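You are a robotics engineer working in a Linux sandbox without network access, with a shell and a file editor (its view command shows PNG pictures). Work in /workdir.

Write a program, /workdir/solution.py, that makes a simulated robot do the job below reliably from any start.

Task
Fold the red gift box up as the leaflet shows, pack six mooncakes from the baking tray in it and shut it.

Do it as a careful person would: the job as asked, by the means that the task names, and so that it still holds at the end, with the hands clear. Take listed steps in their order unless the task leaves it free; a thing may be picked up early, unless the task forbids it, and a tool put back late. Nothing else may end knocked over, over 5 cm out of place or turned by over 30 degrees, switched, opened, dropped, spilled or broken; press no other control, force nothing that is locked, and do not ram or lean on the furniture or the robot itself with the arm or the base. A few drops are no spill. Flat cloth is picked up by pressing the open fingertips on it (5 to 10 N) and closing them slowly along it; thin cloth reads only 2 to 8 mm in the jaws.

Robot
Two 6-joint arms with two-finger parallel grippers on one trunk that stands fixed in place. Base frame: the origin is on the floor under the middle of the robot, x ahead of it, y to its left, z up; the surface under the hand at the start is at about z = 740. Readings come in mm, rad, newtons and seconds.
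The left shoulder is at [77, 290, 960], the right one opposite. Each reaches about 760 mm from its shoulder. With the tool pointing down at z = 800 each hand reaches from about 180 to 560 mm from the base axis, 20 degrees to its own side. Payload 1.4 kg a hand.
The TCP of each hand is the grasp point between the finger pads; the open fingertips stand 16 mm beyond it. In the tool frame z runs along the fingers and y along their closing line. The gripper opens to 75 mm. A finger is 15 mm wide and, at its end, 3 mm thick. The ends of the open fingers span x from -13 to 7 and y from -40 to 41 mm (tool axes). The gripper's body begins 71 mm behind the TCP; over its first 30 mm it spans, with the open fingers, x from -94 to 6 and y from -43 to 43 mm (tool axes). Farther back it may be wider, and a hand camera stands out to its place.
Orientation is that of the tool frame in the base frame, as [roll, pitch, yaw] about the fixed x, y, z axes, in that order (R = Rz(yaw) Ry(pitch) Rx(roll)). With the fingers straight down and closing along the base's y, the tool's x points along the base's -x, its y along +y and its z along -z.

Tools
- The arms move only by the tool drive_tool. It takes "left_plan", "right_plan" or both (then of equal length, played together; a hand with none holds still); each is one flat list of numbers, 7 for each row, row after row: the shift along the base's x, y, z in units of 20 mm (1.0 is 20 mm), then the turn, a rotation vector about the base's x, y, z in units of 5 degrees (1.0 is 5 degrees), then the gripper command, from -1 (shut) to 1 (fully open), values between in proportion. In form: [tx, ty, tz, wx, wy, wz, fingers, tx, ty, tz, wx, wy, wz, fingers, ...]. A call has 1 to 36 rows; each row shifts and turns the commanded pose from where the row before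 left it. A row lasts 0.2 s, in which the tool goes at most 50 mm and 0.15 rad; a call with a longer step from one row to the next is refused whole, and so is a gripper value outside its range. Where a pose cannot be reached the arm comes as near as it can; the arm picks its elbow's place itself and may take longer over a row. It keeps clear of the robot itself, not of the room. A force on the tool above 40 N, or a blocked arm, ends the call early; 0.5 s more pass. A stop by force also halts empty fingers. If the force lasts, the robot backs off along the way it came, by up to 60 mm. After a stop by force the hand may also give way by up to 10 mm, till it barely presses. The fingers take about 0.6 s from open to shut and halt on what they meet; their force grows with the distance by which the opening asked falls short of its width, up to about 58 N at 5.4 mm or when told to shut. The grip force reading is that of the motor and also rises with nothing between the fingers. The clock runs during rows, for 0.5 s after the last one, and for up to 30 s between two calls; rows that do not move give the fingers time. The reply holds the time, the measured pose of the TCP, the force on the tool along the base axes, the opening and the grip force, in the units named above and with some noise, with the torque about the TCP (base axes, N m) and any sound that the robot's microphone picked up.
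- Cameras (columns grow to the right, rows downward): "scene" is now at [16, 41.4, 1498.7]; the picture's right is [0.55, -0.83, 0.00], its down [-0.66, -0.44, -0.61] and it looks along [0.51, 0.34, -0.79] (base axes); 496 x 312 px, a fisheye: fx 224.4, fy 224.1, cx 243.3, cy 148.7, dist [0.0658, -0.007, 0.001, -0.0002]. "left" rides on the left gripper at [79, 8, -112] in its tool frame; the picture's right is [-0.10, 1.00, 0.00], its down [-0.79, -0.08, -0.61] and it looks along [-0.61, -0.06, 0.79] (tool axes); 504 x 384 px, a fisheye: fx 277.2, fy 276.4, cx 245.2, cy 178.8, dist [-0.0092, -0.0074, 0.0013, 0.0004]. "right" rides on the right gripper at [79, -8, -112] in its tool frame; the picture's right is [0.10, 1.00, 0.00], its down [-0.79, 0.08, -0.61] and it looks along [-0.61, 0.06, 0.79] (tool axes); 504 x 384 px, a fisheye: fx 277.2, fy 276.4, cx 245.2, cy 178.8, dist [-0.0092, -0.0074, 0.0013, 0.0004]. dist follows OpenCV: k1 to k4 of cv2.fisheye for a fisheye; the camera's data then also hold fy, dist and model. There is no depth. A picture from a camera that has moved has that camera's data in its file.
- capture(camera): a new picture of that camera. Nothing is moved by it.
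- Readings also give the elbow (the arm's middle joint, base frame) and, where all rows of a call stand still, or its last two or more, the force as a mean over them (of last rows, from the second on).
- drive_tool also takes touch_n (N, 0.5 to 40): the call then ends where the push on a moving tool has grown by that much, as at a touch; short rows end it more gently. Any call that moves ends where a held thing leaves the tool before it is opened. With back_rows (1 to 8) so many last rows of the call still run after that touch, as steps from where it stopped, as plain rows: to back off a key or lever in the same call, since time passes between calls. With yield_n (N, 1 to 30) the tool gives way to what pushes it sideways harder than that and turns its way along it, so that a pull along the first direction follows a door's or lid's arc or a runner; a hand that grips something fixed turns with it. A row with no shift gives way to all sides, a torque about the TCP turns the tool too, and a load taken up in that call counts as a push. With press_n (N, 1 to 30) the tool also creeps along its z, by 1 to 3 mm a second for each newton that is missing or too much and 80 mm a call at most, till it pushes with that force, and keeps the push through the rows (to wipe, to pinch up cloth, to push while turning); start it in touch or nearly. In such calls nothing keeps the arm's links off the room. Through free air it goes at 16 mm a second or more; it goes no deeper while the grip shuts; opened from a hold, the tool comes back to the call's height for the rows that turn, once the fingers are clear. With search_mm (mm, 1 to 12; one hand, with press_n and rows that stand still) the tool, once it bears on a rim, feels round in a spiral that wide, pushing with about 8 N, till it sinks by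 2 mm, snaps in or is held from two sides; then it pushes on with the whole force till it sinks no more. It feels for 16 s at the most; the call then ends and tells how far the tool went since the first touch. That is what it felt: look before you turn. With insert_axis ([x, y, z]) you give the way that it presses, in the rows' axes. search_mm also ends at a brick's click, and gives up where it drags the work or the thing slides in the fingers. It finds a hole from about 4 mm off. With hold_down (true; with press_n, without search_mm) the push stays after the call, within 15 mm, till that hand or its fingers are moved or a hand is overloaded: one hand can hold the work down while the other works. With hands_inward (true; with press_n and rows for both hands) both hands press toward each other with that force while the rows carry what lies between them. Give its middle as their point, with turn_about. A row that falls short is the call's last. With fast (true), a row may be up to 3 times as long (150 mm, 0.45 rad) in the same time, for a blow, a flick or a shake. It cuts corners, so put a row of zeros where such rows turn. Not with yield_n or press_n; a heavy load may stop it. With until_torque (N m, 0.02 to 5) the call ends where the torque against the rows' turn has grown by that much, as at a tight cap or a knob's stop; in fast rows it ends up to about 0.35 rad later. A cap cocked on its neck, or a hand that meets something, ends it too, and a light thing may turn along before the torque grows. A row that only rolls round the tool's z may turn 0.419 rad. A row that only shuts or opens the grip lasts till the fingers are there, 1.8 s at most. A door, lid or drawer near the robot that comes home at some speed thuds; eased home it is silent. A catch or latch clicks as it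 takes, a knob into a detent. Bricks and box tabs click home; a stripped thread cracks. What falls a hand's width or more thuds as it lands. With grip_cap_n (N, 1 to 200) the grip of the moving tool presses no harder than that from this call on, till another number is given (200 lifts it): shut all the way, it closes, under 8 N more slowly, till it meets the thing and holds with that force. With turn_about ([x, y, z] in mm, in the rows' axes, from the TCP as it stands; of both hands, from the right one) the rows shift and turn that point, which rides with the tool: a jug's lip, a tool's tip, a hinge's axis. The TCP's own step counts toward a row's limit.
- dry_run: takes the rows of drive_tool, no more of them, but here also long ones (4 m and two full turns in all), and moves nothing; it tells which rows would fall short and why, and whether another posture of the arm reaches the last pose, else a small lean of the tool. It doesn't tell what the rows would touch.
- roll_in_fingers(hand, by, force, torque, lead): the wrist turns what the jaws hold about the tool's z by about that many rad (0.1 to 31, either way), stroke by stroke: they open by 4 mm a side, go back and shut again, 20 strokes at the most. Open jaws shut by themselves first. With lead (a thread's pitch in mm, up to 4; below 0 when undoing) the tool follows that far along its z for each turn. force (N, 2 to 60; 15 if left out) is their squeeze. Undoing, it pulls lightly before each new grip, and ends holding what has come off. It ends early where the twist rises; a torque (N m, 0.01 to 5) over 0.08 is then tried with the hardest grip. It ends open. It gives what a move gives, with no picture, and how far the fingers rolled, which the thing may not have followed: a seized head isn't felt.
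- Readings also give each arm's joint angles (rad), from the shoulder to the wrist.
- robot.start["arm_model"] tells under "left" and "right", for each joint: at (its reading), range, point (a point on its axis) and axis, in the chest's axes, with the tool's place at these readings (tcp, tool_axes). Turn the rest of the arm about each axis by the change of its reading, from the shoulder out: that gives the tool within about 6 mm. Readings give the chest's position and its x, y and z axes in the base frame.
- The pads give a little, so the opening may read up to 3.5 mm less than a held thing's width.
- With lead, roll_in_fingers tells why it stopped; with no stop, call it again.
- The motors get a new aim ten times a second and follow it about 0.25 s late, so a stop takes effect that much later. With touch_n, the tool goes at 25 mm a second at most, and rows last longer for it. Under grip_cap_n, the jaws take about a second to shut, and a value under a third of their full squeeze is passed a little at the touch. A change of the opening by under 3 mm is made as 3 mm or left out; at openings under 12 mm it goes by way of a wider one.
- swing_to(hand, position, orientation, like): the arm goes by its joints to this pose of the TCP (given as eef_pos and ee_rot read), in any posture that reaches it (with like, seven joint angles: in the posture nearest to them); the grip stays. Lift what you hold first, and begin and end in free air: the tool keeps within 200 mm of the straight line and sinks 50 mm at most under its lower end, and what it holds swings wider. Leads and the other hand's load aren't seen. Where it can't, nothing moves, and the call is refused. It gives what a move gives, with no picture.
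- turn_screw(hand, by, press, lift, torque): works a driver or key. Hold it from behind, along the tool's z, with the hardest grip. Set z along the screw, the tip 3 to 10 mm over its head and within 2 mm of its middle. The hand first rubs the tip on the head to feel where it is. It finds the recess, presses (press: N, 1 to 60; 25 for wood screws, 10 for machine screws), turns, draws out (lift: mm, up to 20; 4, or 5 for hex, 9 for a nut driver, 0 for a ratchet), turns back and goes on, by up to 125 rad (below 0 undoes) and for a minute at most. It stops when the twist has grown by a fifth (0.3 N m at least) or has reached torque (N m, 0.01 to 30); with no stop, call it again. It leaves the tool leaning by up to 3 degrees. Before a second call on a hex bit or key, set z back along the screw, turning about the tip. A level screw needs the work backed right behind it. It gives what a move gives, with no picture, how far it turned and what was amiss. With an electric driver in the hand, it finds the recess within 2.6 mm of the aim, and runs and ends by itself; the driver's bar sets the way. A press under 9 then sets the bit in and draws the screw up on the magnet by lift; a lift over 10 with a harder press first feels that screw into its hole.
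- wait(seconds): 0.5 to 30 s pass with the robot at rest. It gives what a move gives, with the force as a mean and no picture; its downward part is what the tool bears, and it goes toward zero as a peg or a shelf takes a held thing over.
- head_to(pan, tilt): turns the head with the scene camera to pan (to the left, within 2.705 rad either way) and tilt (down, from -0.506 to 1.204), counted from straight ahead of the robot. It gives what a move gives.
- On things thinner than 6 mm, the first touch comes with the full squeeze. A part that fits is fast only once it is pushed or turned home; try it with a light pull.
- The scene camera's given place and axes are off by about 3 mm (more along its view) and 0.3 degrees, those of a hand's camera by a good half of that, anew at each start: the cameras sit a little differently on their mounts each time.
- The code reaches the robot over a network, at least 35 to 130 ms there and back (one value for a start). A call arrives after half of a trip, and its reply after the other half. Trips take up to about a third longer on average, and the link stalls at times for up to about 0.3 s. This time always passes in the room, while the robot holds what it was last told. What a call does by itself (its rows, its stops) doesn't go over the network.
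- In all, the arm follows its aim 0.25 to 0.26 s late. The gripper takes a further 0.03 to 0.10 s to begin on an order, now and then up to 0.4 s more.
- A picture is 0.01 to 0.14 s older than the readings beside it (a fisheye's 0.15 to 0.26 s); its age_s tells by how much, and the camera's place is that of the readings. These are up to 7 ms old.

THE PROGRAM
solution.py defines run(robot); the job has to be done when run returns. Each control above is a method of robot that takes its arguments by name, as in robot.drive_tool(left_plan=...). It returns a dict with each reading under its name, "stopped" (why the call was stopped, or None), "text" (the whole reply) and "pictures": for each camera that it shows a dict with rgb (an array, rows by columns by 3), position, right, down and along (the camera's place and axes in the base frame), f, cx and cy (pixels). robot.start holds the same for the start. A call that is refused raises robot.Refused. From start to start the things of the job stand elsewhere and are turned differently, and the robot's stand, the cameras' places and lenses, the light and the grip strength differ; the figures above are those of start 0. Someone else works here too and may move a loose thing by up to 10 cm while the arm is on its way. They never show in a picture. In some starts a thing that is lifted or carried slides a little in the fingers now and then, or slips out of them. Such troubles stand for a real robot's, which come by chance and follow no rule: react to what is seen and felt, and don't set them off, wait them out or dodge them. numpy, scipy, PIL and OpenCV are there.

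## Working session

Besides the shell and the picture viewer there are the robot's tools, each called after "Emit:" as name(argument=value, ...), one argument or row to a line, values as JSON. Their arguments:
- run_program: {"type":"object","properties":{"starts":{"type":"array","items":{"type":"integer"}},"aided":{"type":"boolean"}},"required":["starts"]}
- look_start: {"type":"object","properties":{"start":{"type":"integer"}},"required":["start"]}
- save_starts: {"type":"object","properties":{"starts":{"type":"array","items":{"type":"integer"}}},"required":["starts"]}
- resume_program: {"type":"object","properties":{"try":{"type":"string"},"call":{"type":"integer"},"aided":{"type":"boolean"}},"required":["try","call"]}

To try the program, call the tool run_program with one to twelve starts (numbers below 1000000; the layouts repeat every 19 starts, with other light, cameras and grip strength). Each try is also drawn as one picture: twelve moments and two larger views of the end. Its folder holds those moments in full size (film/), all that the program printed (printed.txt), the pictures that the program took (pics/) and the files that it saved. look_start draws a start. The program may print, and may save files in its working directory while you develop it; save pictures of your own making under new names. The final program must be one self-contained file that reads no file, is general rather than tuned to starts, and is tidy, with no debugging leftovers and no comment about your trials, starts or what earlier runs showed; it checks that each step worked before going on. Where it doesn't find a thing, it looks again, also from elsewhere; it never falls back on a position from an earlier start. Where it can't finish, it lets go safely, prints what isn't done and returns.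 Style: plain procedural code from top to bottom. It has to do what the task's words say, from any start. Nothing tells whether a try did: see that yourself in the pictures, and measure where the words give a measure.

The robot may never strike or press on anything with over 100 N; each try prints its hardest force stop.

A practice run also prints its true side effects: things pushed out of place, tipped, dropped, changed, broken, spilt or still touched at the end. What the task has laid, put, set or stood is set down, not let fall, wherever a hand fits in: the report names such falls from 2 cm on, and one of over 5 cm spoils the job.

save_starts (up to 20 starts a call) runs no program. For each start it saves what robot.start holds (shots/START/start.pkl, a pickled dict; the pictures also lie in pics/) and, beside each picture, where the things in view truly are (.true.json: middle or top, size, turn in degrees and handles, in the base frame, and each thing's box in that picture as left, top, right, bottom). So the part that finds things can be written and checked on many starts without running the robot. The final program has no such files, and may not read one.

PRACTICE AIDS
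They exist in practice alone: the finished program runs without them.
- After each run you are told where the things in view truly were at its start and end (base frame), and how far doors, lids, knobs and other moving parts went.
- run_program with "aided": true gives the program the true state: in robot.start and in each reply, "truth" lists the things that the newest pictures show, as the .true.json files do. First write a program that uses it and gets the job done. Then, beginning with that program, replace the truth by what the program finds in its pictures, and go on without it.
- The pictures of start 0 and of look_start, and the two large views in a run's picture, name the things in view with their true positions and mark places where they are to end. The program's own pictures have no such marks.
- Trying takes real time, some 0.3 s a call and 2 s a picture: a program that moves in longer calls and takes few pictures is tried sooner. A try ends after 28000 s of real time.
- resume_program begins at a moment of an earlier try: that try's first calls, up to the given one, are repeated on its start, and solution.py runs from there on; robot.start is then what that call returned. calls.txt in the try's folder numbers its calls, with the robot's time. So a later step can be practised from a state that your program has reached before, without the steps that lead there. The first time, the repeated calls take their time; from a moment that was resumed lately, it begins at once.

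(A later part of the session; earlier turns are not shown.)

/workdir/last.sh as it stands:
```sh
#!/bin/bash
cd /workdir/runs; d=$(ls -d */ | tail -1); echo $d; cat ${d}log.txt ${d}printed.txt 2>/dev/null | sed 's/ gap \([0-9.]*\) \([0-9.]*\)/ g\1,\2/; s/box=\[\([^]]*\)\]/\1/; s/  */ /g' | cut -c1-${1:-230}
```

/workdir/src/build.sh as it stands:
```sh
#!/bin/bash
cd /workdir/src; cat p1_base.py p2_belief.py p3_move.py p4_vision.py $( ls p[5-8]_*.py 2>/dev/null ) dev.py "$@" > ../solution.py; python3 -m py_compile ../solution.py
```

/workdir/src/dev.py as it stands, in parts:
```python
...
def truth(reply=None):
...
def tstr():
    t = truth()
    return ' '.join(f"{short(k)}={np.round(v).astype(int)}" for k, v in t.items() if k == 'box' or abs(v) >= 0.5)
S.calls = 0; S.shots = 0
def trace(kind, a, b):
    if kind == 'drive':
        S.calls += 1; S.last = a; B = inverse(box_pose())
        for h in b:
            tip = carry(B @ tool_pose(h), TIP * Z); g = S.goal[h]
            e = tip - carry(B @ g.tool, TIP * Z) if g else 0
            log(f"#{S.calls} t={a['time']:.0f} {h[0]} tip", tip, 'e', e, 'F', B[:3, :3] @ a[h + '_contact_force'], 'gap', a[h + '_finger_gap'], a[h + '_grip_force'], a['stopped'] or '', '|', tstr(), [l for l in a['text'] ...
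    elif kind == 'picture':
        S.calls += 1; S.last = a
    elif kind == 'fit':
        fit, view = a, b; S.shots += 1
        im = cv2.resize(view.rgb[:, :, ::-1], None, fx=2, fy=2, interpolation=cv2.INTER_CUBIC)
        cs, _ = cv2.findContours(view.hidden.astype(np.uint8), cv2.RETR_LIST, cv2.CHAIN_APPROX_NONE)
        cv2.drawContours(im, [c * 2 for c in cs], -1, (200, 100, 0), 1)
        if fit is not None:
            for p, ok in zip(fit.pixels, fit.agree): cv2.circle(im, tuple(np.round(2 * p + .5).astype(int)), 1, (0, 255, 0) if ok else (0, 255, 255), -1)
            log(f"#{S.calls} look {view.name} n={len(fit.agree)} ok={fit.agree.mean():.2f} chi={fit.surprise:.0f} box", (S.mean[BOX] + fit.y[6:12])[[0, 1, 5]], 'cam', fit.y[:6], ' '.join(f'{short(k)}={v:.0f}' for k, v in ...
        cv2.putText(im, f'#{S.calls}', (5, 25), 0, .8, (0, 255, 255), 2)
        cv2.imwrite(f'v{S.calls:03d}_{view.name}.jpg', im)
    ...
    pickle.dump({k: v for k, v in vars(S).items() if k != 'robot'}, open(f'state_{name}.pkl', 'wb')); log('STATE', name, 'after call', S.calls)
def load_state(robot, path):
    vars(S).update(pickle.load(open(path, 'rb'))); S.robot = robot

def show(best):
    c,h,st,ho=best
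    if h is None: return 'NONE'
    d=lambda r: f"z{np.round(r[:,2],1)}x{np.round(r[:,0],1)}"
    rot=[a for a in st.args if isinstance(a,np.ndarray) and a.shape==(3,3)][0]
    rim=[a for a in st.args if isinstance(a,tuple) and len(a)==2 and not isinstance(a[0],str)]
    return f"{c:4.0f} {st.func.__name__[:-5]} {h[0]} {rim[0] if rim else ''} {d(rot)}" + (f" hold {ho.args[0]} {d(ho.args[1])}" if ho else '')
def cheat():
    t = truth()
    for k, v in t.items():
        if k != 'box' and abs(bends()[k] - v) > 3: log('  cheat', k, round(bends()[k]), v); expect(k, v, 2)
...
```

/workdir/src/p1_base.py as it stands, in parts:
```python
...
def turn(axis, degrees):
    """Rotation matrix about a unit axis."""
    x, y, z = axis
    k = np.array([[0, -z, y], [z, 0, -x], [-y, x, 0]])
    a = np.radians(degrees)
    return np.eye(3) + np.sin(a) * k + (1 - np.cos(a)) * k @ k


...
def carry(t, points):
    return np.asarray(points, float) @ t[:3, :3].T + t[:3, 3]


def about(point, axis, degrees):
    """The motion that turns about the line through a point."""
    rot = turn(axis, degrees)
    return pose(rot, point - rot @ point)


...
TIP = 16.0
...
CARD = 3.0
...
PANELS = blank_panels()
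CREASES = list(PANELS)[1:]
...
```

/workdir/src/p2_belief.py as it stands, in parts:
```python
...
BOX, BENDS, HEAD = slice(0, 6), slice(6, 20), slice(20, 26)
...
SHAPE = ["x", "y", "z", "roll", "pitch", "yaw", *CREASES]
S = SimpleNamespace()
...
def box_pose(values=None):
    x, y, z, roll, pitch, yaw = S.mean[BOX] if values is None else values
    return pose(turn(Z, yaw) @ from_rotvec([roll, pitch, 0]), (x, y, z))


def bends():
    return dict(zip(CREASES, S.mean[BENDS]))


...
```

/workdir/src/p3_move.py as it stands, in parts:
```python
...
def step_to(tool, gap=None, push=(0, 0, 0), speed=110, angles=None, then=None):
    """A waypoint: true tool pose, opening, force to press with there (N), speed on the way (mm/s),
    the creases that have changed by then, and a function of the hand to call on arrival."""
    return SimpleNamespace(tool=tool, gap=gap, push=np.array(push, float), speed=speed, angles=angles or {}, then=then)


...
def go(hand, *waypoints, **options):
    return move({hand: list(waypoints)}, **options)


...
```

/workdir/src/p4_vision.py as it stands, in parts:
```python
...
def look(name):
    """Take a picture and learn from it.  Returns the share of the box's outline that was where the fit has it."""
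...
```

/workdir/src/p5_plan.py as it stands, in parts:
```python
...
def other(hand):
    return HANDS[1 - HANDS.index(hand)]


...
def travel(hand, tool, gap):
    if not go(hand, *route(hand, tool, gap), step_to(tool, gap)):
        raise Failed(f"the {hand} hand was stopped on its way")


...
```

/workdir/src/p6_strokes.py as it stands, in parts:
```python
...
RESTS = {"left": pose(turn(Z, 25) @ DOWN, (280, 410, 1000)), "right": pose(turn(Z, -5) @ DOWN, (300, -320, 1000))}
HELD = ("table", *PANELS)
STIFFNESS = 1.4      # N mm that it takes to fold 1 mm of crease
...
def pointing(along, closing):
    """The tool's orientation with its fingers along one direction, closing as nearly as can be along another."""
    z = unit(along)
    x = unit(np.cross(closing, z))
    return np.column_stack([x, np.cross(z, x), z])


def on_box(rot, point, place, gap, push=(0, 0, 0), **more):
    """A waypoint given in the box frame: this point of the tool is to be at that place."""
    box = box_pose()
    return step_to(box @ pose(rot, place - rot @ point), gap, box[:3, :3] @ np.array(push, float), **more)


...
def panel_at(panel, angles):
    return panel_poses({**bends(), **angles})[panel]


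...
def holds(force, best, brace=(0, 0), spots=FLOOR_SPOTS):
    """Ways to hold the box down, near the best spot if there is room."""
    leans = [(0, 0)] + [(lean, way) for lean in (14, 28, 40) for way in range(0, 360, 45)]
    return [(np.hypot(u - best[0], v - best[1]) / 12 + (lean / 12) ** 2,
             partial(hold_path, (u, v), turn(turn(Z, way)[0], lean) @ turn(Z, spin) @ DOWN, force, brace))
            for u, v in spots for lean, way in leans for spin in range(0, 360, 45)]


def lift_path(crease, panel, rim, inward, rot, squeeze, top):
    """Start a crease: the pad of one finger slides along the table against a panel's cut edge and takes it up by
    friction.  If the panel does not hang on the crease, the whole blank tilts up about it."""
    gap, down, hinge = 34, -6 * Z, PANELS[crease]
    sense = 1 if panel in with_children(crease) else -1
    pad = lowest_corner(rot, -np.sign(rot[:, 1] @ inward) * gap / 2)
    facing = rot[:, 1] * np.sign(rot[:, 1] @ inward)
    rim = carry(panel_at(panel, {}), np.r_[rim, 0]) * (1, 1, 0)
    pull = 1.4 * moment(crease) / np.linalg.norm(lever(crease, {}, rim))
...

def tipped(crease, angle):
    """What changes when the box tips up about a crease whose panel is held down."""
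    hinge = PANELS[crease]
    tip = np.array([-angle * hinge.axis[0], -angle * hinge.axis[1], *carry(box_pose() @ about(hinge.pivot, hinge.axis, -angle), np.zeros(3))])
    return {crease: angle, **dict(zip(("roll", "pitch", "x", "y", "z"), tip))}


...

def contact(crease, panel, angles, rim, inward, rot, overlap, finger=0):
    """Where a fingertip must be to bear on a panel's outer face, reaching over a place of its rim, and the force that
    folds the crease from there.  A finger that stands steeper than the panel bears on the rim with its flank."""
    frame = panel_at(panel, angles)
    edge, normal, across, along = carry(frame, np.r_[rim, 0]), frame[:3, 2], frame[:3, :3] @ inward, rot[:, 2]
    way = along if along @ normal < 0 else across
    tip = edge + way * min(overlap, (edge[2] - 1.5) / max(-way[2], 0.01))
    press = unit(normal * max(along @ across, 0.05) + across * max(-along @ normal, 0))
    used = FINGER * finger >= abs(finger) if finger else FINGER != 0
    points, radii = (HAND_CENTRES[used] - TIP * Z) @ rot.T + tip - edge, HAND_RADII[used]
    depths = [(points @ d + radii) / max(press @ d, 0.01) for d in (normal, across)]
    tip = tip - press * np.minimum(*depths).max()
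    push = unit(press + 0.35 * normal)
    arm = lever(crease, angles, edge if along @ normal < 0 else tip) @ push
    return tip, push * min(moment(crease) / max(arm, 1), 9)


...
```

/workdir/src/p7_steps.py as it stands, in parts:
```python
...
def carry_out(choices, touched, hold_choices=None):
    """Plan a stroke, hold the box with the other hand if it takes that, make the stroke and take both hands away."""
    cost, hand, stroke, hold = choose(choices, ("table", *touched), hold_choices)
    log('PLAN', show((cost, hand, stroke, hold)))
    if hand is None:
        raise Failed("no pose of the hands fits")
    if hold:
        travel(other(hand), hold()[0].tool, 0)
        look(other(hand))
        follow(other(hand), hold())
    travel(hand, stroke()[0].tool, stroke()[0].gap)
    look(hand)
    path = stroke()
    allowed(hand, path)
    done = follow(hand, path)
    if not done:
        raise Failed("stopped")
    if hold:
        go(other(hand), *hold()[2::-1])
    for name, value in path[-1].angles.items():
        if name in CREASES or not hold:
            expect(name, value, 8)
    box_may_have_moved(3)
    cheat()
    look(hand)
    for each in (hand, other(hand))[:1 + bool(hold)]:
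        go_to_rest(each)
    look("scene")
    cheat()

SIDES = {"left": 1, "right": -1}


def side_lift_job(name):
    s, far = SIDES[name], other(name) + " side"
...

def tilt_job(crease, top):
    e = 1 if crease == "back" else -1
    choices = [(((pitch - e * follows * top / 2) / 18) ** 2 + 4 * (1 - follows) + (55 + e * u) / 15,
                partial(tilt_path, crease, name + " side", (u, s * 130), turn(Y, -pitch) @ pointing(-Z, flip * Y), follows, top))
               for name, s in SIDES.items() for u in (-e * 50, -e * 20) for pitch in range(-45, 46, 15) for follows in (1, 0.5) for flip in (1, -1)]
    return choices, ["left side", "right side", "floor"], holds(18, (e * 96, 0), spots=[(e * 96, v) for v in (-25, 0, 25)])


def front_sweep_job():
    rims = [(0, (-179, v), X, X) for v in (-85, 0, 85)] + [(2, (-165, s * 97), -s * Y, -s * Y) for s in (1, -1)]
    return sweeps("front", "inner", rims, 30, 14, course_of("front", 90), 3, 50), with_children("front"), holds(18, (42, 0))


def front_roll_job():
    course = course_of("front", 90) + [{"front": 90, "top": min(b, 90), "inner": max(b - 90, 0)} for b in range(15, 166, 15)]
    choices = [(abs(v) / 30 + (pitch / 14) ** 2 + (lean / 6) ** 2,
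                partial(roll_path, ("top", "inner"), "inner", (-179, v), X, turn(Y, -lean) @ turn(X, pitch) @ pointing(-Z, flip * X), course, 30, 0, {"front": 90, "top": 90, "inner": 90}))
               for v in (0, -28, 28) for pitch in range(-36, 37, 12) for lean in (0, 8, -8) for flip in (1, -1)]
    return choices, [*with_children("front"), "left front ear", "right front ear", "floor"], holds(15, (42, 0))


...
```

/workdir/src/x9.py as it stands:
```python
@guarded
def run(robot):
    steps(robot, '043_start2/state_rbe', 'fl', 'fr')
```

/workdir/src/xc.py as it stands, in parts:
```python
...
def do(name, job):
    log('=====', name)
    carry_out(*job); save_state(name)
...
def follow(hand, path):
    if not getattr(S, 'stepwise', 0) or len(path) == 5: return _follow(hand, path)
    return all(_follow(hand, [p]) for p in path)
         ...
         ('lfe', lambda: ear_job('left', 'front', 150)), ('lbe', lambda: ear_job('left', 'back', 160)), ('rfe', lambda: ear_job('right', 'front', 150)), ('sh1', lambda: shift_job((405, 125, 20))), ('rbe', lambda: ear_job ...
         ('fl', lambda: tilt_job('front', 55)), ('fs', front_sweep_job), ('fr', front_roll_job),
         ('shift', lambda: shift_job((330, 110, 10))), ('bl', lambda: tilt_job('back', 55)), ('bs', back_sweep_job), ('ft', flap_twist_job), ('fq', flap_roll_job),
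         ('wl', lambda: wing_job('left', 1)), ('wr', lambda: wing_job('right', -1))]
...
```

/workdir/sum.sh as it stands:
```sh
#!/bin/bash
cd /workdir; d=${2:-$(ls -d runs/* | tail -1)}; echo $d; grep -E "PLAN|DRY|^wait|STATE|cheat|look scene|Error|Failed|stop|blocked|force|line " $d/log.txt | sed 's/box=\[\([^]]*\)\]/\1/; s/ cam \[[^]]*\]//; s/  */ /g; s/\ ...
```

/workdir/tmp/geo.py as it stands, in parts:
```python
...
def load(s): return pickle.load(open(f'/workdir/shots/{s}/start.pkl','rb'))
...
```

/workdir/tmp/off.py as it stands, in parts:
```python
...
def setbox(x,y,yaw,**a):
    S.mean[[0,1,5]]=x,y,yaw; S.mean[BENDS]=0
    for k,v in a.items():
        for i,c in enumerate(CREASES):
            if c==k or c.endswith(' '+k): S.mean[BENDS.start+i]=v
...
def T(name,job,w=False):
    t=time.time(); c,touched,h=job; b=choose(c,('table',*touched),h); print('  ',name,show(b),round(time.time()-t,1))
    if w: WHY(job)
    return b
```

```bash
cd /workdir/src; python3 - <<'E'
s=open('p6_strokes.py').read()
a=s.index('def tipped'); b=s.index('def contact(crease')
s=s[:a]+'''def tipped(crease, angle, raised=0):
    """What changes when the box tips up about a crease whose panel stays on the table."""
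    hinge = PANELS[crease]
    middle = carry(box_pose() @ about(hinge.pivot, hinge.axis, -angle), np.zeros(3)) + raised * Z
    return {crease: angle, **dict(zip(("roll", "pitch", "x", "y", "z"), (*(-angle * hinge.axis[:2]), *middle)))}


def tilt_path(crease, wall, spot, rot, top):
    """Start a crease with the table's help: pinch a side wall hard and tip the box up about the crease."""
    hinge, place = PANELS[crease], carry(panel_at(wall, {wall: 90}), np.r_[spot, CARD / 2])

    def at(angle, gap, back=0, **more):
        bend, raised = about(hinge.pivot, hinge.axis, -angle), min(angle / 2, 9)
        changes = {**tipped(crease, angle, raised), wall: 90}
        return on_box(bend[:3, :3] @ rot, (TIP + back) * Z, carry(bend, place) + raised * Z, gap, angles=changes, **more)
    path = [at(0, 44, 90), at(0, 44, speed=70, then=partial(squeeze, force=200, seconds=0))]
    path += [at(angle, 0, speed=70) for angle in np.linspace(0, top, 6)[1:]]
    path[-1].then = partial(keep_still, seconds=3)
    path += [at(angle, 0, speed=70) for angle in np.linspace(top, 0, 5)[1:]]
    path += [at(0, 44), at(0, 44, 75)]
    path[-1].angles = {crease: 0.55 * (top - 25)}
    return path


'''+s[b:]
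open('p6_strokes.py','w').write(s)
s=open('p7_steps.py').read()
a=s.index('def tilt_job'); b=s.index('def front_sweep_job')
s=s[:a]+'''def tilt_job(crease, top):
    e = 1 if crease == "back" else -1
    choices = [((pitch / 18) ** 2 + (30 - e * u) / 8,
                partial(tilt_path, crease, name + " side", (u, s * 116), turn(Y, -pitch) @ pointing(-Z, flip * Y), top))
               for name, s in SIDES.items() for u in (e * 30, 0) for pitch in range(-50, 51, 10) for flip in (1, -1)]
    return choices, ["left side", "right side", "floor"], None


'''+s[b:]
s=s.replace("if name in CREASES or not hold:","if name in CREASES or name in ('x', 'y', 'yaw') and not hold:")
open('p7_steps.py','w').write(s)
E
sed -i "s/tilt_job('front', 55)/tilt_job('front', 60)/; s/tilt_job('back', 55)/tilt_job('back', 60)/" xc.py
./build.sh xc.py x9.py; cd ../tmp; cat > t2.py <<'E'
exec(open('/workdir/tmp/off.py').read())
for p in [(412,127,19),(438,181,18),(370,100,10),(405,160,5)]:
    setbox(*p,side=80,ear=80); print(p)
    T('ft',tilt_job('front',60),0); T('bt',tilt_job('back',60),0)
E
python3 t2.py
```

```text
(412, 127, 19)
   ft   10 tilt l (-30, -116) z[ 0.  0. -1.]x[-1.  0.  0.] 0.4
   bt NONE 0.2
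(438, 181, 18)
   ft   10 tilt l (-30, -116) z[ 0.  0. -1.]x[-1.  0.  0.] 0.3
   bt NONE 0.2
(370, 100, 10)
   ft NONE 0.5
   bt NONE 0.3
(405, 160, 5)
   ft   15 tilt l (0, -116) z[ 0.2  0.  -1. ]x[-1.   0.  -0.2] 0.4
   bt NONE 0.2
```

```bash
cd /workdir/tmp; cat > t2.py <<'E'
exec(open('/workdir/tmp/off.py').read())
for p in [(412,127,19),(370,100,10),(330,110,10),(330,110,-15),(350,110,35)]:
    setbox(*p,side=80,ear=90,front=90,top=90,inner=90); S.mean[[SHAPE.index('left back ear'),SHAPE.index('right back ear')]]=85; print(p)
    T('bt',tilt_job('back',40),p[0]==370)
E
python3 t2.py
```

```text
(412, 127, 19)
   bt   12 tilt l (30, 116) z[ 0.3  0.  -0.9]x[-0.9  0.  -0.3] 0.2
(370, 100, 10)
   bt    8 tilt l (30, 116) z[ 0.3  0.  -0.9]x[-0.9  0.  -0.3] 0.1
      left [('J4+', 37, -3), ('J6-', 26, -10), ('J3-', 13, -20), ('plateaim@0', 5, -17), ('plateaim@12', 3, -2), ('ok left side/fing@7', 2, 15), ('ok plateaim@12', 1, 10), ('ok plateaim@0', 1, 2)]
      right [('J3-', 61, -5), ('J4+', 14, -51), ('J6-', 10, -31), ('plateaim@0', 3, -17)]
(330, 110, 10)
   bt    9 tilt l (30, 116) z[ 0.2  0.  -1. ]x[-1.   0.  -0.2] 0.3
(330, 110, -15)
   bt   13 tilt l (30, 116) z[ 0.3  0.  -0.9]x[-0.9  0.  -0.3] 0.5
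(350, 110, 35)
   bt    4 tilt l (30, 116) z[ 0.2  0.  -1. ]x[-1.   0.  -0.2] 0.1
```

Emit:
resume_program(
  try="043_start2",
  call=134,
  aided=true,
)

```text
start 2: the program ran to its end; ended at 485 s after 39 calls; force stops 0; side effects: none; picture: runs/047_start2/film.png
truly, at the start (base frame, mm): red gift box middle [438.0, 181.0, 741.0], turned -72.0 degrees; mooncake middle [402.0, -154.0, 756.0], turned 135.0 degrees; red gift box inside top [439.0, 182.0, 743.0], turned -72.0 degrees; mooncake middle [322.0, -145.0, 756.0], turned 101.0 degrees; mooncake middle [410.0, -74.0, 756.0], turned 118.0 degrees; mooncake middle [330.0, -66.0, 756.0], turned 84.0 degrees; mooncake middle [489.0, -82.0, 756.0], turned 152.0 degrees; mooncake middle [481.0, -162.0, 756.0], turned 169.0 degrees; baking tray middle [406.0, -114.0, 746.0], turned -96.0 degrees; red gift box inner wall middle [289.0, 133.0, 741.0], turned to -0.0 degrees (shut 90.0, open 0.0); red gift box wall top middle [315.0, 142.0, 741.0], turned to -0.0 degrees (shut 90.0, open 0.0); red gift box front wall middle [341.0, 150.0, 741.0], turned to -0.0 degrees (shut 90.0, open 0.0); red gift box right front ear middle [379.0, 30.0, 741.0], turned to -0.0 degrees (shut 90.0, open 0.0); red gift box left front ear middle [302.0, 270.0, 741.0], turned to -0.0 degrees (shut 90.0, open 0.0); red gift box right side middle [476.0, 61.0, 741.0], turned to 0.0 degrees (shut 90.0, open 0.0); yellow t-shirt middle [616.0, -312.0, 752.0], its own corners (two of the hem, then the upper outer ends) [[491.0, -241.0, 742.0], [504.0, -238.0, 752.0], [592.0, -322.0, 756.0], [597.0, -338.0, 745.0]], the middle of its top edge [518.0, -383.0, 749.0], 25% lying open
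truly, at the end (base frame, mm): red gift box middle [454.0, 136.0, 742.0], turned -68.0 degrees; mooncake middle [401.0, -163.0, 756.0], turned 138.0 degrees; red gift box inside top [456.0, 136.0, 743.0], turned -68.0 degrees; mooncake middle [321.0, -159.0, 756.0], turned 104.0 degrees; mooncake middle [405.0, -83.0, 756.0], turned 121.0 degrees; mooncake middle [325.0, -79.0, 756.0], turned 87.0 degrees; mooncake middle [484.0, -86.0, 756.0], turned 156.0 degrees; mooncake middle [481.0, -166.0, 756.0], turned 173.0 degrees; red gift box left side middle [414.0, 236.0, 765.0], turned to 74.3 degrees (shut 90.0, open 0.0); red gift box left front ear middle [349.0, 181.0, 773.0], turned to 75.6 degrees (shut 90.0, open 0.0); baking tray middle [403.0, -123.0, 746.0], turned -92.0 degrees; red gift box left back ear middle [488.0, 238.0, 772.0], turned to 97.6 degrees (shut 90.0, open 0.0); red gift box inner wall middle [333.0, 87.0, 801.0], turned to 1.4 degrees (shut 90.0, open 0.0); red gift box wall top middle [348.0, 93.0, 778.0], turned to 9.9 degrees (shut 90.0, open 0.0); red gift box front wall middle [366.0, 101.0, 759.0], turned to 43.6 degrees (shut 90.0, open 0.0); yellow t-shirt middle [616.0, -312.0, 752.0], its own corners (two of the hem, then the upper outer ends) [[491.0, -241.0, 742.0], [504.0, -238.0, 752.0], [592.0, -322.0, 756.0], [597.0, -338.0, 745.0]], the middle of its top edge [518.0, -383.0, 749.0], 25% lying open
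truly, parts that move: red gift box inner wall turns from 90 (shut) to 0 (open) degrees: -0 at the start, -0 to 13.8 on the way, 1.4 at the end; red gift box wall top turns from 90 (shut) to 0 (open) degrees: -0 at the start, -0.1 to 23.7 on the way, 9.9 at the end; red gift box front wall turns from 90 (shut) to 0 (open) degrees: -0 at the start, -0 to 71.6 on the way, 43.6 at the end; red gift box right front ear turns from 90 (shut) to 0 (open) degrees: -0 at the start, -0 to 84.3 on the way, 75.9 at the end; red gift box left front ear turns from 90 (shut) to 0 (open) degrees: -0 at the start, -0 to 75.7 on the way, 75.6 at the end; red gift box right side turns from 90 (shut) to 0 (open) degrees: 0 at the start, 0 to 89.9 on the way, 74.9 at the end; red gift box left side turns from 90 (shut) to 0 (open) degrees: 79.3 at the start, 74.3 to 79.3 on the way, 74.3 at the end; red gift box left back ear turns from 90 (shut) to 0 (open) degrees: 97.7 at the start, 97.6 to 97.7 on the way, 97.6 at the end
```

```bash
cd /workdir; ./sum.sh
```

```text
runs/047_start2
PLAN 10 tilt l (-30, -116) z[0 0 -1.]x[-1 0 0.]
wait 380 117 816 16 60 rs=86 rfe=84 rbe=79 front=50 top=6 inner=4 back=-1
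 cheat right side 79 82.5
 cheat right back ear 83 78.9
#145 look scene n=289 ok=0.99 chi=2 box [408.1 129.4 18.7] front=21 ls=78 lfe=79 lbe=99 rs=85 rfe=78 rbe=79 | 414 126 742 18 0 ls=78 lfe=75 lbe=98 lw=1 top=1 front=19
 cheat left front ear 79 74.8
STATE fl after call 145
PLAN 18 sweep r (-165, -97) z[0 0.5 -0.9]x[-1 0 0.] hold (42, 0) z[0 0 -1.]x[-1 0 0.]
wait 414 126 741 18 0 rfe=82 rbe=79 lbe=98 inner=3 rs=77 top=4 ls=75
 cheat right side 86 77.1
 cheat left side 78 75.3
#159 look scene n=296 ok=1.00 chi=2 box [408.2 130 18.4] front=34 ls=77 lfe=75 lbe=99 rs=79 rfe=78 rbe=79 | 414 126 742 18 0 ls=75 lfe=76 lbe=98 inner=1 top=1 lw=1 front=32
STATE fs after call 159
PLAN 16 roll r (-179, 0) z[0 0.6 -0.8]x[0 -0.8 -0.6] hold (42, 0) z[-0.3 -0.3 -0.9]x[-0.1 0.9 -0.3]
 cheat inner 90 1.8
 cheat top 90 10.5
 cheat front 90 51.8
 cheat right side 79 74.9
#173 look scene n=339 ok=0.61 chi=58 box [426.8 132.2 21.8] front=58 top=11 inner=2 ls=77 lfe=75 lbe=99 rs=76 rfe=78 rbe=80 | 454 136 742 22 0 ls=74 lfe=76 lbe=98 inner=1 top=10 front=44
 cheat front 58 43.6
STATE fr after call 173
```

```bash
cd /workdir; ./last.sh 330 | sed -n '/===== fs/,/STATE fr/p' | sed 's/ [lr][fb]*[se]=[0-9]*//g; s/ cam \[[^]]*\]//' | cut -c1-200
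```

```text
===== fs
PLAN 18 sweep r (-165, -97) z[ 0. 0.5 -0.9]x[-1. 0. 0.] hold (42, 0) z[ 0. 0. -1.]x[-1. 0. 0.]
#146 t=394 l tip [43.2 -0.9 99.7] e [ 1.2 -0.9 -0.3] F [-2.7 1.1 0.9] g0.0,46.0 | 414 126 742 18 0 front=19 
#147 look left n=121 ok=0.99 chi=4 box [408. 129.3 18.7] front=21 | 414 126 742 18 0 front=19
#148 t=398 l tip [44.1 -1.9 4.9] e [ 2.1 -1.9 1.9] F [ 1. -1.2 21.3] g0.0,45.9 | 414 126 741 18 0 front=19 
#149 t=401 r tip [-165.1 -105.8 97. ] e [-0.5 -0.7 1.3] F [ 0.1 -0. 1.1] g0.0,45.7 | 414 126 741 18 0 inner=1 front=19 
#150 look right n=130 ok=0.98 chi=3 box [408.2 129.4 18.7] front=21 | 414 126 741 18 0 inner=1 front=19
#152 t=406 r tip [-122.6 -95.9 82.2] e [ 17.2 -12.9 -7.9] F [ 0.4 -2.9 -2.2] g0.0,45.8 | 414 126 741 18 0 inner=3 top=4 
wait 414 126 741 18 0 inner=3 top=4
#154 t=412 r tip [-149.6 -103.7 118.7] e [-2.5 0.2 -2.8] F [-1.4 -0.2 -2.1] g0.0,46.0 | 414 126 741 18 0 front=32 inner=1 
#155 t=415 l tip [40.7 0.8 94.9] e [-1.3 0.8 -5.1] F [-3.1 2.9 -2.5] g0.0,46.1 | 414 126 742 18 0 inner=1 top=1 
 cheat right side 86 77.1
 cheat left side 78 75.3
#156 look right n=157 ok=0.99 chi=4 box [408.5 130.5 18.5] front=34 | 414 126 742 18 0 inner=1 top=1
#157 t=418 r tip [-245.4 -392.2 243.7] e [ 0.2 0.8 -0.3] F [ 0.7 0.1 -1.8] g75.0,0.1 | 414 126 742 18 0 front=32 
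#158 t=421 l tip [-33. 305.5 241.9] e [ 0.4 -0.2 -2.1] F [ 2.2 -0. 1. ] g75.0,0.0 | 414 126 742 18 0 inner=1 top=1 lw=1 front=32 
#159 look scene n=296 ok=1.00 chi=2 box [408.2 130. 18.4] front=34 | 414 126 742 18 0 inner=1 top=1 lw=1 front=32
STATE fs after call 159
===== fr
PLAN 16 roll r (-179, 0) z[ 0. 0.6 -0.8]x[ 0. -0.8 -0.6] hold (42, 0) z[-0.3 -0.3 -0.9]x[-0.1 0.9 -0.3]
#160 t=449 l tip [ 45.6 -8. 100.9] e [ 3.2 -2.3 -1.1] F [ 1.7 -0.6 0.9] g0.0,46.4 | 414 126 742 18 0 front=32 
#161 look left n=130 ok=0.97 chi=2 box [407.9 130.2 18.4] front=34 | 414 126 742 18 0 front=32
#162 t=453 l tip [43.5 -6.4 5.4] e [ 1.2 -0.8 0.4] F [-1.4 1.3 17. ] g0.0,46.3 | 414 126 741 18 0 front=32 
#163 t=459 r tip [-187.2 -30.1 94.7] e [ 0. -1.3 0.1] F [ 1.4 -0.7 1.6] g14.1,0.1 | 414 126 741 18 0 inner=1 top=1 front=32 
#164 look right n=105 ok=0.89 chi=2 box [408. 130.3 18.4] front=34 | 414 126 741 18 0 inner=1 top=1 front=32
#166 t=467 r tip [-95.2 -10.9 20.5] e [-27. -10.9 3.8] F [-1.6 -0.7 9.2] g33.8,57.9 | 415 127 741 17 0 front=51 top=24 inner=14 
#167 t=469 r tip [-94.8 -10.6 21. ] e [-26.6 -10.6 4.3] F [-0.8 -1.3 8.3] g33.8,29.8 | 415 127 741 17 0 front=52 top=24 inner=13 
#168 t=471 r tip [-62.5 -44.4 70.3] e [-8.3 -0.3 -7. ] F [ 2.9 2.9 -0.8] g63.8,0.5 | 415 127 741 17 0 inner=3 top=12 front=72 
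#169 t=474 l tip [41.7 -6.9 95.8] e [-0.7 -1.3 -6.2] F [-1.3 1.1 -1.8] g0.0,45.9 | 448 139 742 19 0 inner=2 top=10 front=52 
 cheat inner 90 1.8
 cheat top 90 10.5
 cheat front 90 51.8
 cheat right side 79 74.9
#170 look right n=128 ok=0.22 chi=1 box [409.8 131.2 19.5] front=52 top=10 inner=2 | 448 139 742 19 0 inner=2 top=10 front=52
#171 t=480 r tip [-247.2 -392.7 243. ] e [-2.4 0.4 -1. ] F [ 1.7 -0.3 1.1] g74.8,0.0 | 454 136 742 22 0 front=44 top=10 
#172 t=485 l tip [-31.8 303.6 241.4] e [ 1.2 -2.1 -2.6] F [ 2.2 -0.5 0.8] g75.0,0.1 | 454 136 742 22 0 inner=1 top=10 front=44 
#173 look scene n=339 ok=0.61 chi=58 box [426.8 132.2 21.8] front=58 top=11 inner=2 | 454 136 742 22 0 inner=1 top=10 front=44
 cheat front 58 43.6
STATE fr after call 173
```

```bash
cd /workdir/src; python3 - <<'E'
s=open('p6_strokes.py').read()
s=s.replace('''    tip = edge + way * min(overlap, (edge[2] - 1.5) / max(-way[2], 0.01))
''','''    inside = np.linalg.norm(way - (way @ np.cross(normal, across)) * np.cross(normal, across))
    tip = edge + way * min(overlap / max(inside, 0.4), (edge[2] - 1.5) / max(-way[2], 0.01))
''')
open('p6_strokes.py','w').write(s)
s=open('dev.py').read()
s=s.replace("for k, v in t.items() if k == 'box' or abs(v) >= 0.5)","for k, v in t.items() if k == 'box' or abs(v - (S.seen.get(k, 0))) >= 1.5 or (S.goal['left'] and k in S.goal['left'].angles) or (S.goal['right'] and k in S.goal['right'].angles))")
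s=s.replace("S.calls = 0; S.shots = 0","S.calls = 0; S.shots = 0; S.seen = {}")
s=s.replace("def cheat():\n    t = truth()\n","def cheat():\n    t = truth(); S.seen.update(t)\n")
s=s.replace("'e', e, 'F'","'e', e, [round(v) for k, v in g.angles.items() if k in CREASES] if g else '', 'F'")
s=s.replace("def load_state(robot, path):\n    vars(S).update(pickle.load(open(path, 'rb'))); S.robot = robot","def load_state(robot, path):\n    vars(S).update(pickle.load(open(path, 'rb'))); S.robot = robot; S.seen = bends()")
s=s.replace("for k, v in zip(CREASES, S.mean[BENDS] + fit.y[12:]) if abs(v) > 1)","for k, v in zip(CREASES, S.mean[BENDS] + fit.y[12:]) if abs(v - S.seen.get(k, 0)) > 3)").replace("'cam', fit.y[:6], ","")
open('dev.py','w').write(s)
E
cat > x9.py <<'E'
@guarded
def run(robot):
    load_state(robot, '/workdir/runs/047_start2/state_fl.pkl')
    do('fs', front_sweep_job()); S.stepwise = 1
    do('fr', front_roll_job())
E
./build.sh xc.py x9.py
```

```text
(no output)
```

Emit:
resume_program(
  try="047_start2",
  call=145,
  aided=true,
)

```text
start 2: the program ran to its end; ended at 492 s after 46 calls; force stops 0; side effects: none; picture: runs/048_start2/film.png
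truly, at the start (base frame, mm): red gift box middle [438.0, 181.0, 741.0], turned -72.0 degrees; mooncake middle [402.0, -154.0, 756.0], turned 135.0 degrees; red gift box inside top [439.0, 182.0, 743.0], turned -72.0 degrees; mooncake middle [322.0, -145.0, 756.0], turned 101.0 degrees; mooncake middle [410.0, -74.0, 756.0], turned 118.0 degrees; mooncake middle [330.0, -66.0, 756.0], turned 84.0 degrees; mooncake middle [489.0, -82.0, 756.0], turned 152.0 degrees; mooncake middle [481.0, -162.0, 756.0], turned 169.0 degrees; baking tray middle [406.0, -114.0, 746.0], turned -96.0 degrees; red gift box inner wall middle [289.0, 133.0, 741.0], turned to -0.0 degrees (shut 90.0, open 0.0); red gift box wall top middle [315.0, 142.0, 741.0], turned to -0.0 degrees (shut 90.0, open 0.0); red gift box front wall middle [341.0, 150.0, 741.0], turned to -0.0 degrees (shut 90.0, open 0.0); red gift box right front ear middle [379.0, 30.0, 741.0], turned to -0.0 degrees (shut 90.0, open 0.0); red gift box left front ear middle [302.0, 270.0, 741.0], turned to -0.0 degrees (shut 90.0, open 0.0); red gift box right side middle [476.0, 61.0, 741.0], turned to 0.0 degrees (shut 90.0, open 0.0); yellow t-shirt middle [616.0, -312.0, 752.0], its own corners (two of the hem, then the upper outer ends) [[491.0, -241.0, 742.0], [504.0, -238.0, 752.0], [592.0, -322.0, 756.0], [597.0, -338.0, 745.0]], the middle of its top edge [518.0, -383.0, 749.0], 25% lying open
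truly, at the end (base frame, mm): red gift box middle [424.0, 126.0, 741.0], turned -70.0 degrees; mooncake middle [401.0, -163.0, 756.0], turned 138.0 degrees; red gift box inside top [426.0, 127.0, 743.0], turned -70.0 degrees; mooncake middle [321.0, -159.0, 756.0], turned 104.0 degrees; mooncake middle [405.0, -83.0, 756.0], turned 121.0 degrees; mooncake middle [325.0, -79.0, 756.0], turned 87.0 degrees; mooncake middle [484.0, -86.0, 756.0], turned 156.0 degrees; mooncake middle [481.0, -166.0, 756.0], turned 173.0 degrees; red gift box left side middle [387.0, 226.0, 766.0], turned to 79.0 degrees (shut 90.0, open 0.0); red gift box left front ear middle [324.0, 172.0, 771.0], turned to 79.9 degrees (shut 90.0, open 0.0); red gift box left back ear middle [462.0, 225.0, 771.0], turned to 97.6 degrees (shut 90.0, open 0.0); baking tray middle [403.0, -123.0, 746.0], turned -92.0 degrees; red gift box inner wall middle [327.0, 91.0, 812.0], turned to 8.6 degrees (shut 90.0, open 0.0); red gift box wall top middle [325.0, 90.0, 785.0], turned to 31.5 degrees (shut 90.0, open 0.0); red gift box front wall middle [339.0, 95.0, 762.0], turned to 54.7 degrees (shut 90.0, open 0.0); red gift box left lid wing middle [572.0, 304.0, 742.0], turned to 1.2 degrees (shut 90.0, open 0.0)
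truly, parts that move: red gift box inner wall turns from 90 (shut) to 0 (open) degrees: -0 at the start, -0 to 21.9 on the way, 8.6 at the end; red gift box wall top turns from 90 (shut) to 0 (open) degrees: -0 at the start, -0.1 to 57.1 on the way, 31.5 at the end; red gift box front wall turns from 90 (shut) to 0 (open) degrees: -0 at the start, -0 to 97.7 on the way, 54.7 at the end; red gift box right front ear turns from 90 (shut) to 0 (open) degrees: -0 at the start, -0 to 130.5 on the way, 82.5 at the end; red gift box left front ear turns from 90 (shut) to 0 (open) degrees: -0 at the start, -0 to 79.9 on the way, 79.9 at the end; red gift box right side turns from 90 (shut) to 0 (open) degrees: 0 at the start, 0 to 89.9 on the way, 79.3 at the end; red gift box left side turns from 90 (shut) to 0 (open) degrees: 79.3 at the start, 71.2 to 79.3 on the way, 79 at the end; red gift box left back ear turns from 90 (shut) to 0 (open) degrees: 97.7 at the start, 97.6 to 97.7 on the way, 97.6 at the end
```

```bash
cd /workdir; ./last.sh 200 | grep -v look
```

```text
048_start2/
===== fs
PLAN 20 sweep r (-165, -97) z[ 0. 0.5 -0.9]x[-1. 0. 0.] hold (42, 0) z[ 0. 0. -1.]x[-1. 0. 0.]
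#146 t=394 l tip [ 43.5 -1.6 100.8] e [ 1.5 -1.6 0.8] [] F [-3.1 2.6 -0.1] g0.0,45.9 | 414 126 742 18 0 lbe=98 rs=82 rfe=76 front=19 
#148 t=398 l tip [44. -1.1 4.4] e [ 2. -1.1 1.4] [] F [ 2.6 -1.7 21.2] g0.0,46.2 | 414 126 741 18 0 lbe=98 rs=82 front=19 rfe=76 
#149 t=400 r tip [-165. -105.7 95.6] e [-0.3 -0.6 0.7] [] F [-0.6 -0.6 1.3] g0.0,45.8 | 414 126 741 18 0 lbe=98 rs=82 rfe=76 front=19 
#152 t=405 r tip [-128. -96.2 80.9] e [ 11.7 -13.2 -9.2] [90] F [ 3. -2.6 -2.6] g0.0,45.8 | 414 126 741 18 0 rfe=80 lbe=98 inner=4 rs=78 top=5 ls=75 
wait 414 126 741 18 0 rfe=80 lbe=98 inner=4 rs=78 top=5 ls=75
#154 t=411 r tip [-150.2 -101.5 114.7] e [-2.7 0.7 -2.4] [50] F [ 0.1 0.1 -1.6] g0.0,46.2 | 414 126 741 18 0 lbe=98 rs=78 ls=75 rfe=76 front=29 
#155 t=414 l tip [41.8 -0.3 95.4] e [-0.2 -0.3 -4.6] [] F [-0.1 0.3 -1.5] g0.0,45.3 | 414 126 742 18 0 lbe=98 rfe=76 rs=78 ls=75 
 cheat right side 86 77.5
 cheat left side 78 75.3
#157 t=417 r tip [-245.5 -390.9 244.2] e [0.3 1.1 0.2] [] F [ 0.3 1.1 -1. ] g75.0,0.1 | 414 126 742 18 0 front=29 
#158 t=420 l tip [-32. 305. 241.3] e [ 0.5 -1.4 -2.7] [] F [ 1.9 -0.7 0.6] g75.0,0.0 | 414 126 742 18 0 front=29 
STATE fs after call 159
===== fr
PLAN 19 roll r (-179, -28) z[-0.1 0.4 -0.9]x[-0.1 -0.9 -0.4] hold (42, 0) z[-0.3 -0.3 -0.9]x[-0.7 0.7 -0. ]
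#160 t=446 l tip [ 44. -1.1 100. ] e [ 2. -1.1 0. ] [] F [-6.5 3. -0.3] g0.0,38.7 | 414 126 742 18 0 
#162 t=449 l tip [43.2 -1.9 4. ] e [ 1.2 -1.9 1. ] [] F [ 3.3 -0.4 19.2] g0.0,38.6 | 414 126 741 18 0 
#163 t=453 r tip [-183.4 -48.3 98.4] e [-0.1 -0.8 0.6] [] F [-1.1 -0.8 0.2] g14.1,0.0 | 414 126 741 18 0 
#166 t=454 r tip [-183.4 -46.7 98.7] e [-0.2 0.8 0.9] [32] F [-3.4 -2.1 0.5] g14.1,0.0 | 414 126 741 18 0 
#167 t=456 r tip [-192. -23.8 43.2] e [-1.1 -0.7 -0.3] [32] F [-0.1 -0.7 1.6] g14.1,0.0 | 414 126 741 18 0 front=29 
#168 t=457 r tip [-173.6 -22. 50.2] e [3.4 1.2 4.9] [32] F [-6.1 -1.3 1.9] g13.7,0.1 | 414 126 741 18 0 front=32 
#169 t=458 r tip [-157. -21.8 70.1] e [4.2 1.3 4.4] [46] F [-6.2 -1.6 2.7] g13.7,0.1 | 414 126 741 18 0 top=3 front=45 
#170 t=460 r tip [-132.4 -21.3 86.3] e [8.5 1.9 5. ] [61] F [-7.5 -3.5 -0. ] g13.9,0.0 | 414 126 741 18 0 inner=5 top=6 front=59 rfe=80 
#171 t=461 r tip [-108.4 -21.5 94.4] e [8.1 1.6 3.3] [75] F [-4.4 -1.9 -0. ] g13.9,0.1 | 414 126 741 18 0 inner=6 top=7 front=72 rfe=84 
#172 t=462 r tip [-81.2 -21.3 96.1] e [9.4 1.8 1.4] [90] F [-8.2 -3.8 -0.9] g13.9,0.0 | 414 126 741 18 0 inner=6 top=7 front=88 rfe=89 
#173 t=463 r tip [-58.8 -22.8 93.5] e [17.9 5.2 -0.2] [90, 15, 0] F [-3.5 0.9 -0.2] g13.7,0.0 | 414 126 741 18 0 inner=11 top=13 front=95 rfe=115 
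#174 t=464 r tip [-56.4 -23. 92.7] e [15.1 5. 1.6] [90, 30, 0] F [-8.8 -1.2 1.2] g25.4,0.0 | 414 126 741 18 0 inner=13 top=18 front=97 rfe=125 ls=73 
#175 t=465 r tip [-52.9 -23.1 89.1] e [15.2 4.9 3.1] [90, 45, 0] F [-4.5 0.8 3.4] g38.2,0.0 | 414 126 741 18 0 inner=14 top=28 front=98 rfe=128 ls=72 
#176 t=466 r tip [-51.8 -24. 81.5] e [14.7 4. 2.8] [90, 60, 0] F [-2.1 0.8 4.3] g50.2,0.0 | 414 126 741 18 0 inner=14 top=40 front=98 rfe=127 ls=71 
#177 t=468 r tip [-53.1 -24.5 72.1] e [14. 3.5 2.5] [90, 75, 0] F [-2.6 -0.4 6.1] g61.9,0.0 | 414 126 741 18 0 inner=15 top=52 front=97 rfe=125 rs=74 
#178 t=468 r tip [-53.2 -23.9 71.9] e [11.5 4.1 13.3] [90, 90, 0] F [0. 0.4 8.6] g61.9,0.0 | 414 126 741 18 0 inner=15 top=53 front=97 rfe=126 rs=75 
#179 t=469 r tip [-50.4 -22.9 69.9] e [11.8 5.1 21.3] [90, 90, 15] F [-5. -2.3 12.4] g55.9,0.1 | 414 126 741 18 0 inner=17 top=53 front=97 rfe=127 rs=76 
#180 t=470 r tip [-45.2 -22.2 67.3] e [13.8 5.8 28.8] [90, 90, 30] F [-6.5 -2.2 14. ] g43.5,0.0 | 414 126 741 18 0 inner=18 top=55 front=97 rfe=128 
#181 t=472 r tip [-42.7 -20.4 65.6] e [17.4 7.6 35.8] [90, 90, 45] F [-1.3 -0.9 15.8] g35.3,0.1 | 414 126 741 18 0 inner=20 top=55 front=97 rfe=129 
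#182 t=473 r tip [-39.9 -19.6 63.5] e [23.8 8.4 40.6] [90, 90, 60] F [-0.1 -2.9 16.2] g28.1,0.1 | 414 126 741 18 0 inner=21 top=55 front=96 rfe=130 
#183 t=474 r tip [-36.9 -19.7 61.2] e [31.3 8.3 43.2] [90, 90, 75] F [-0.9 -2.2 10.4] g19.9,0.0 | 414 126 741 18 0 inner=22 top=55 front=96 rfe=130 
#184 t=476 r tip [-29.8 -17.8 61.4] e [38.4 10.2 43.5] [90, 90, 75] F [ 4.1 -1.4 8.3] g0.0,38.0 | 414 126 741 18 0 inner=21 top=56 front=96 rfe=129 
#185 t=478 r tip [-57.7 -20.2 66.5] e [-3.5 7.8 50.4] [90, 90, 90] F [-7.1 -2.7 12.9] g63.0,0.0 | 414 126 741 18 0 inner=22 top=57 front=96 rfe=130 rs=79 
#186 t=479 r tip [-51.8 -54.5 81.6] e [-7.1 4. -2.3] [90, 90, 90] F [-5.5 -1.2 -1.2] g63.6,0.1 | 414 126 741 18 0 inner=9 rfe=84 top=32 rs=79 front=67 
#187 t=482 l tip [41.1 -1.9 94.9] e [-0.9 -1.9 -5.1] [] F [-0. -0.7 -1.8] g0.0,39.0 | 420 128 742 19 0 rfe=82 inner=9 top=32 front=62 rs=79 
 cheat right front ear 78 82.5
 cheat inner 90 8.6
 cheat top 90 31.9
 cheat front 90 62.4
#189 t=488 r tip [-263.9 -384.7 242.2] e [-1.1 1. -1.8] [] F [ 2. -0.3 1.1] g74.8,0.0 | 424 126 741 20 0 ls=79 front=55 
#190 t=491 l tip [-33.6 304.7 242.6] e [-1.1 -2.6 -1.4] [] F [1.9 0.2 0.5] g75.0,0.1 | 424 126 741 20 0 ls=79 lfe=80 front=55 
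 cheat left front ear 74 79.9
 cheat front 62 54.7
STATE fr after call 191
```

```bash
cd /workdir/src; python3 - <<'E'
s=open('p6_strokes.py').read()
s=s.replace('''def lift_path(''','''def clamp_path(wall, spot, rot, force):
    """Pinch a standing wall, which sets it upright, and press the box onto the table by it."""
    place = carry(panel_at(wall, {wall: 90}), np.r_[spot, CARD / 2])

    def at(gap, back=0, push=(0, 0, 0), **more):
        return on_box(rot, (TIP + back) * Z, place, gap, push, **more)
    return [at(44, 85), at(44, speed=70, then=partial(squeeze, force=200, seconds=0)), at(0), at(0, 0, -force * Z, speed=60)]


def clamps(force):
    """Ways to hold the box by a side wall."""
    return [((pitch / 18) ** 2, partial(clamp_path, name + " side", (u, s * 118), turn(Y, -pitch) @ pointing(-Z, flip * Y), force))
            for name, s in SIDES.items() for u in (-15, 15, 35) for pitch in range(-36, 37, 12) for flip in (1, -1)]


def lift_path(''')
s=s.replace('HELD = ("table"','SIDES = {"left": 1, "right": -1}\nHELD = ("table"')
open('p6_strokes.py','w').write(s)
s=open('p7_steps.py').read()
s=s.replace('''SIDES = {"left": 1, "right": -1}


''','')
s=s.replace("go(other(hand), *hold()[2::-1])","go(other(hand), *[step_to(p.tool, p.gap, speed=80) for p in holding[-2::-1]])")
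s=s.replace('''        travel(other(hand), hold()[0].tool, 0)
        look(other(hand))
        follow(other(hand), hold())
''','''        travel(other(hand), hold()[0].tool, hold()[0].gap)
        look(other(hand))
        holding = hold()
        follow(other(hand), holding)
''')
s=s.replace('''"right front ear", "floor"], holds(15, (42, 0))''','''"right front ear", "floor"], clamps(12)''')
a=s.index('def front_sweep_job'); b=s.index('def front_roll_job')
s=s[:a]+s[b:]
open('p7_steps.py','w').write(s)
s=open('xc.py').read()
s=s.replace("('fs', front_sweep_job), ","").replace("or len(path) == 5:","or len(path) <= 5:")
open('xc.py','w').write(s)
E
cat > x9.py <<'E'
@guarded
def run(robot):
    load_state(robot, '/workdir/runs/047_start2/state_fl.pkl'); S.stepwise = 1
    do('fr', front_roll_job())
E
./build.sh xc.py x9.py; cd ../tmp; cat > t2.py <<'E'
exec(open('/workdir/tmp/off.py').read())
for p in [(412,127,19),(438,181,18),(370,100,10),(405,160,5)]:
    setbox(*p,side=80,ear=80); print(p);S.mean[SHAPE.index('front')]=20
    T('fr',front_roll_job(),0)
E
python3 t2.py
```

```text
(412, 127, 19)Traceback (most recent call last):
  File "/workdir/tmp/t2.py", line 4, in <module>
    T('fr',front_roll_job(),0)
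    ~^^^^^^^^^^^^^^^^^^^^^^^^^
  File "<string>", line 38, in T
  File "<string>", line 1364, in show
  File "<string>", line 1361, in <lambda>
TypeError: tuple indices must be integers or slices, not tuple
```

```bash
cd /workdir/src; python3 - <<'E'
s=open('dev.py').read()
s=s.replace('''(f" hold {ho.args[0]} {d(ho.args[1])}" if ho else '')''','''(f" hold {ho.args[:1+(ho.func is clamp_path)]} {d(ho.args[1+(ho.func is clamp_path)])}" if ho else '')''')
open('dev.py','w').write(s)
E
./build.sh xc.py x9.py; cd ../tmp; python3 t2.py
```

```text
(412, 127, 19)
   fr   16 roll r (-179, -28) z[-0.1  0.4 -0.9]x[-0.1 -0.9 -0.4] hold ('left side', (-15, 118)) z[ 0.  0. -1.]x[-1.  0.  0.] 2.9
(438, 181, 18)
   fr   10 roll r (-179, 0) z[ 0.   0.6 -0.8]x[ 0.  -0.8 -0.6] hold ('left side', (-15, 118)) z[ 0.  0. -1.]x[-1.  0.  0.] 2.3
(370, 100, 10)
   fr NONE 2.7
(405, 160, 5)
   fr NONE 2.5
```

Emit:
resume_program(
  try="047_start2",
  call=145,
  aided=true,
)

```text
start 2: the program ran to its end; ended at 447 s after 35 calls; force stops 0; side effects: none; picture: runs/049_start2/film.png
truly, at the start (base frame, mm): red gift box middle [438.0, 181.0, 741.0], turned -72.0 degrees; mooncake middle [402.0, -154.0, 756.0], turned 135.0 degrees; red gift box inside top [439.0, 182.0, 743.0], turned -72.0 degrees; mooncake middle [322.0, -145.0, 756.0], turned 101.0 degrees; mooncake middle [410.0, -74.0, 756.0], turned 118.0 degrees; mooncake middle [330.0, -66.0, 756.0], turned 84.0 degrees; mooncake middle [489.0, -82.0, 756.0], turned 152.0 degrees; mooncake middle [481.0, -162.0, 756.0], turned 169.0 degrees; baking tray middle [406.0, -114.0, 746.0], turned -96.0 degrees; red gift box inner wall middle [289.0, 133.0, 741.0], turned to -0.0 degrees (shut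 90.0, open 0.0); red gift box wall top middle [315.0, 142.0, 741.0], turned to -0.0 degrees (shut 90.0, open 0.0); red gift box front wall middle [341.0, 150.0, 741.0], turned to -0.0 degrees (shut 90.0, open 0.0); red gift box right front ear middle [379.0, 30.0, 741.0], turned to -0.0 degrees (shut 90.0, open 0.0); red gift box left front ear middle [302.0, 270.0, 741.0], turned to -0.0 degrees (shut 90.0, open 0.0); red gift box right side middle [476.0, 61.0, 741.0], turned to 0.0 degrees (shut 90.0, open 0.0); yellow t-shirt middle [616.0, -312.0, 752.0], its own corners (two of the hem, then the upper outer ends) [[491.0, -241.0, 742.0], [504.0, -238.0, 752.0], [592.0, -322.0, 756.0], [597.0, -338.0, 745.0]], the middle of its top edge [518.0, -383.0, 749.0], 25% lying open
truly, at the end (base frame, mm): red gift box middle [416.0, 121.0, 742.0], turned -71.0 degrees; mooncake middle [401.0, -163.0, 756.0], turned 138.0 degrees; red gift box inside top [417.0, 122.0, 743.0], turned -71.0 degrees; mooncake middle [321.0, -159.0, 756.0], turned 104.0 degrees; mooncake middle [405.0, -83.0, 756.0], turned 121.0 degrees; mooncake middle [325.0, -79.0, 756.0], turned 87.0 degrees; mooncake middle [484.0, -86.0, 756.0], turned 156.0 degrees; mooncake middle [481.0, -166.0, 756.0], turned 173.0 degrees; red gift box left side middle [382.0, 221.0, 766.0], turned to 81.9 degrees (shut 90.0, open 0.0); red gift box left front ear middle [315.0, 169.0, 770.0], turned to 75.7 degrees (shut 90.0, open 0.0); red gift box left back ear middle [457.0, 217.0, 770.0], turned to 97.6 degrees (shut 90.0, open 0.0); baking tray middle [403.0, -123.0, 746.0], turned -92.0 degrees; red gift box left lid wing middle [569.0, 295.0, 742.0], turned to 1.2 degrees (shut 90.0, open 0.0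); yellow t-shirt middle [616.0, -312.0, 752.0], its own corners (two of the hem, then the upper outer ends) [[491.0, -241.0, 742.0], [504.0, -238.0, 752.0], [592.0, -322.0, 756.0], [597.0, -338.0, 745.0]], the middle of its top edge [518.0, -383.0, 749.0], 25% lying open; red gift box front wall middle [321.0, 90.0, 749.0], turned to 18.9 degrees (shut 90.0, open 0.0); red gift box wall top middle [296.0, 81.0, 759.0], turned to 1.2 degrees (shut 90.0, open 0.0)
truly, parts that move: red gift box inner wall turns from 90 (shut) to 0 (open) degrees: -0 at the start, -0 to 1.3 on the way, 1.3 at the end; red gift box wall top turns from 90 (shut) to 0 (open) degrees: -0 at the start, -0 to 1.3 on the way, 1.2 at the end; red gift box front wall turns from 90 (shut) to 0 (open) degrees: -0 at the start, -0 to 18.9 on the way, 18.9 at the end; red gift box right front ear turns from 90 (shut) to 0 (open) degrees: -0 at the start, -0 to 90.9 on the way, 75.9 at the end; red gift box left front ear turns from 90 (shut) to 0 (open) degrees: -0 at the start, -0 to 78.4 on the way, 75.7 at the end; red gift box right side turns from 90 (shut) to 0 (open) degrees: 0 at the start, 0 to 82.2 on the way, 73.3 at the end; red gift box left side turns from 90 (shut) to 0 (open) degrees: 77.5 at the start, 77.5 to 89.6 on the way, 81.9 at the end; red gift box left back ear turns from 90 (shut) to 0 (open) degrees: 97.6 at the start, 97.6 to 97.6 on the way, 97.6 at the end
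```

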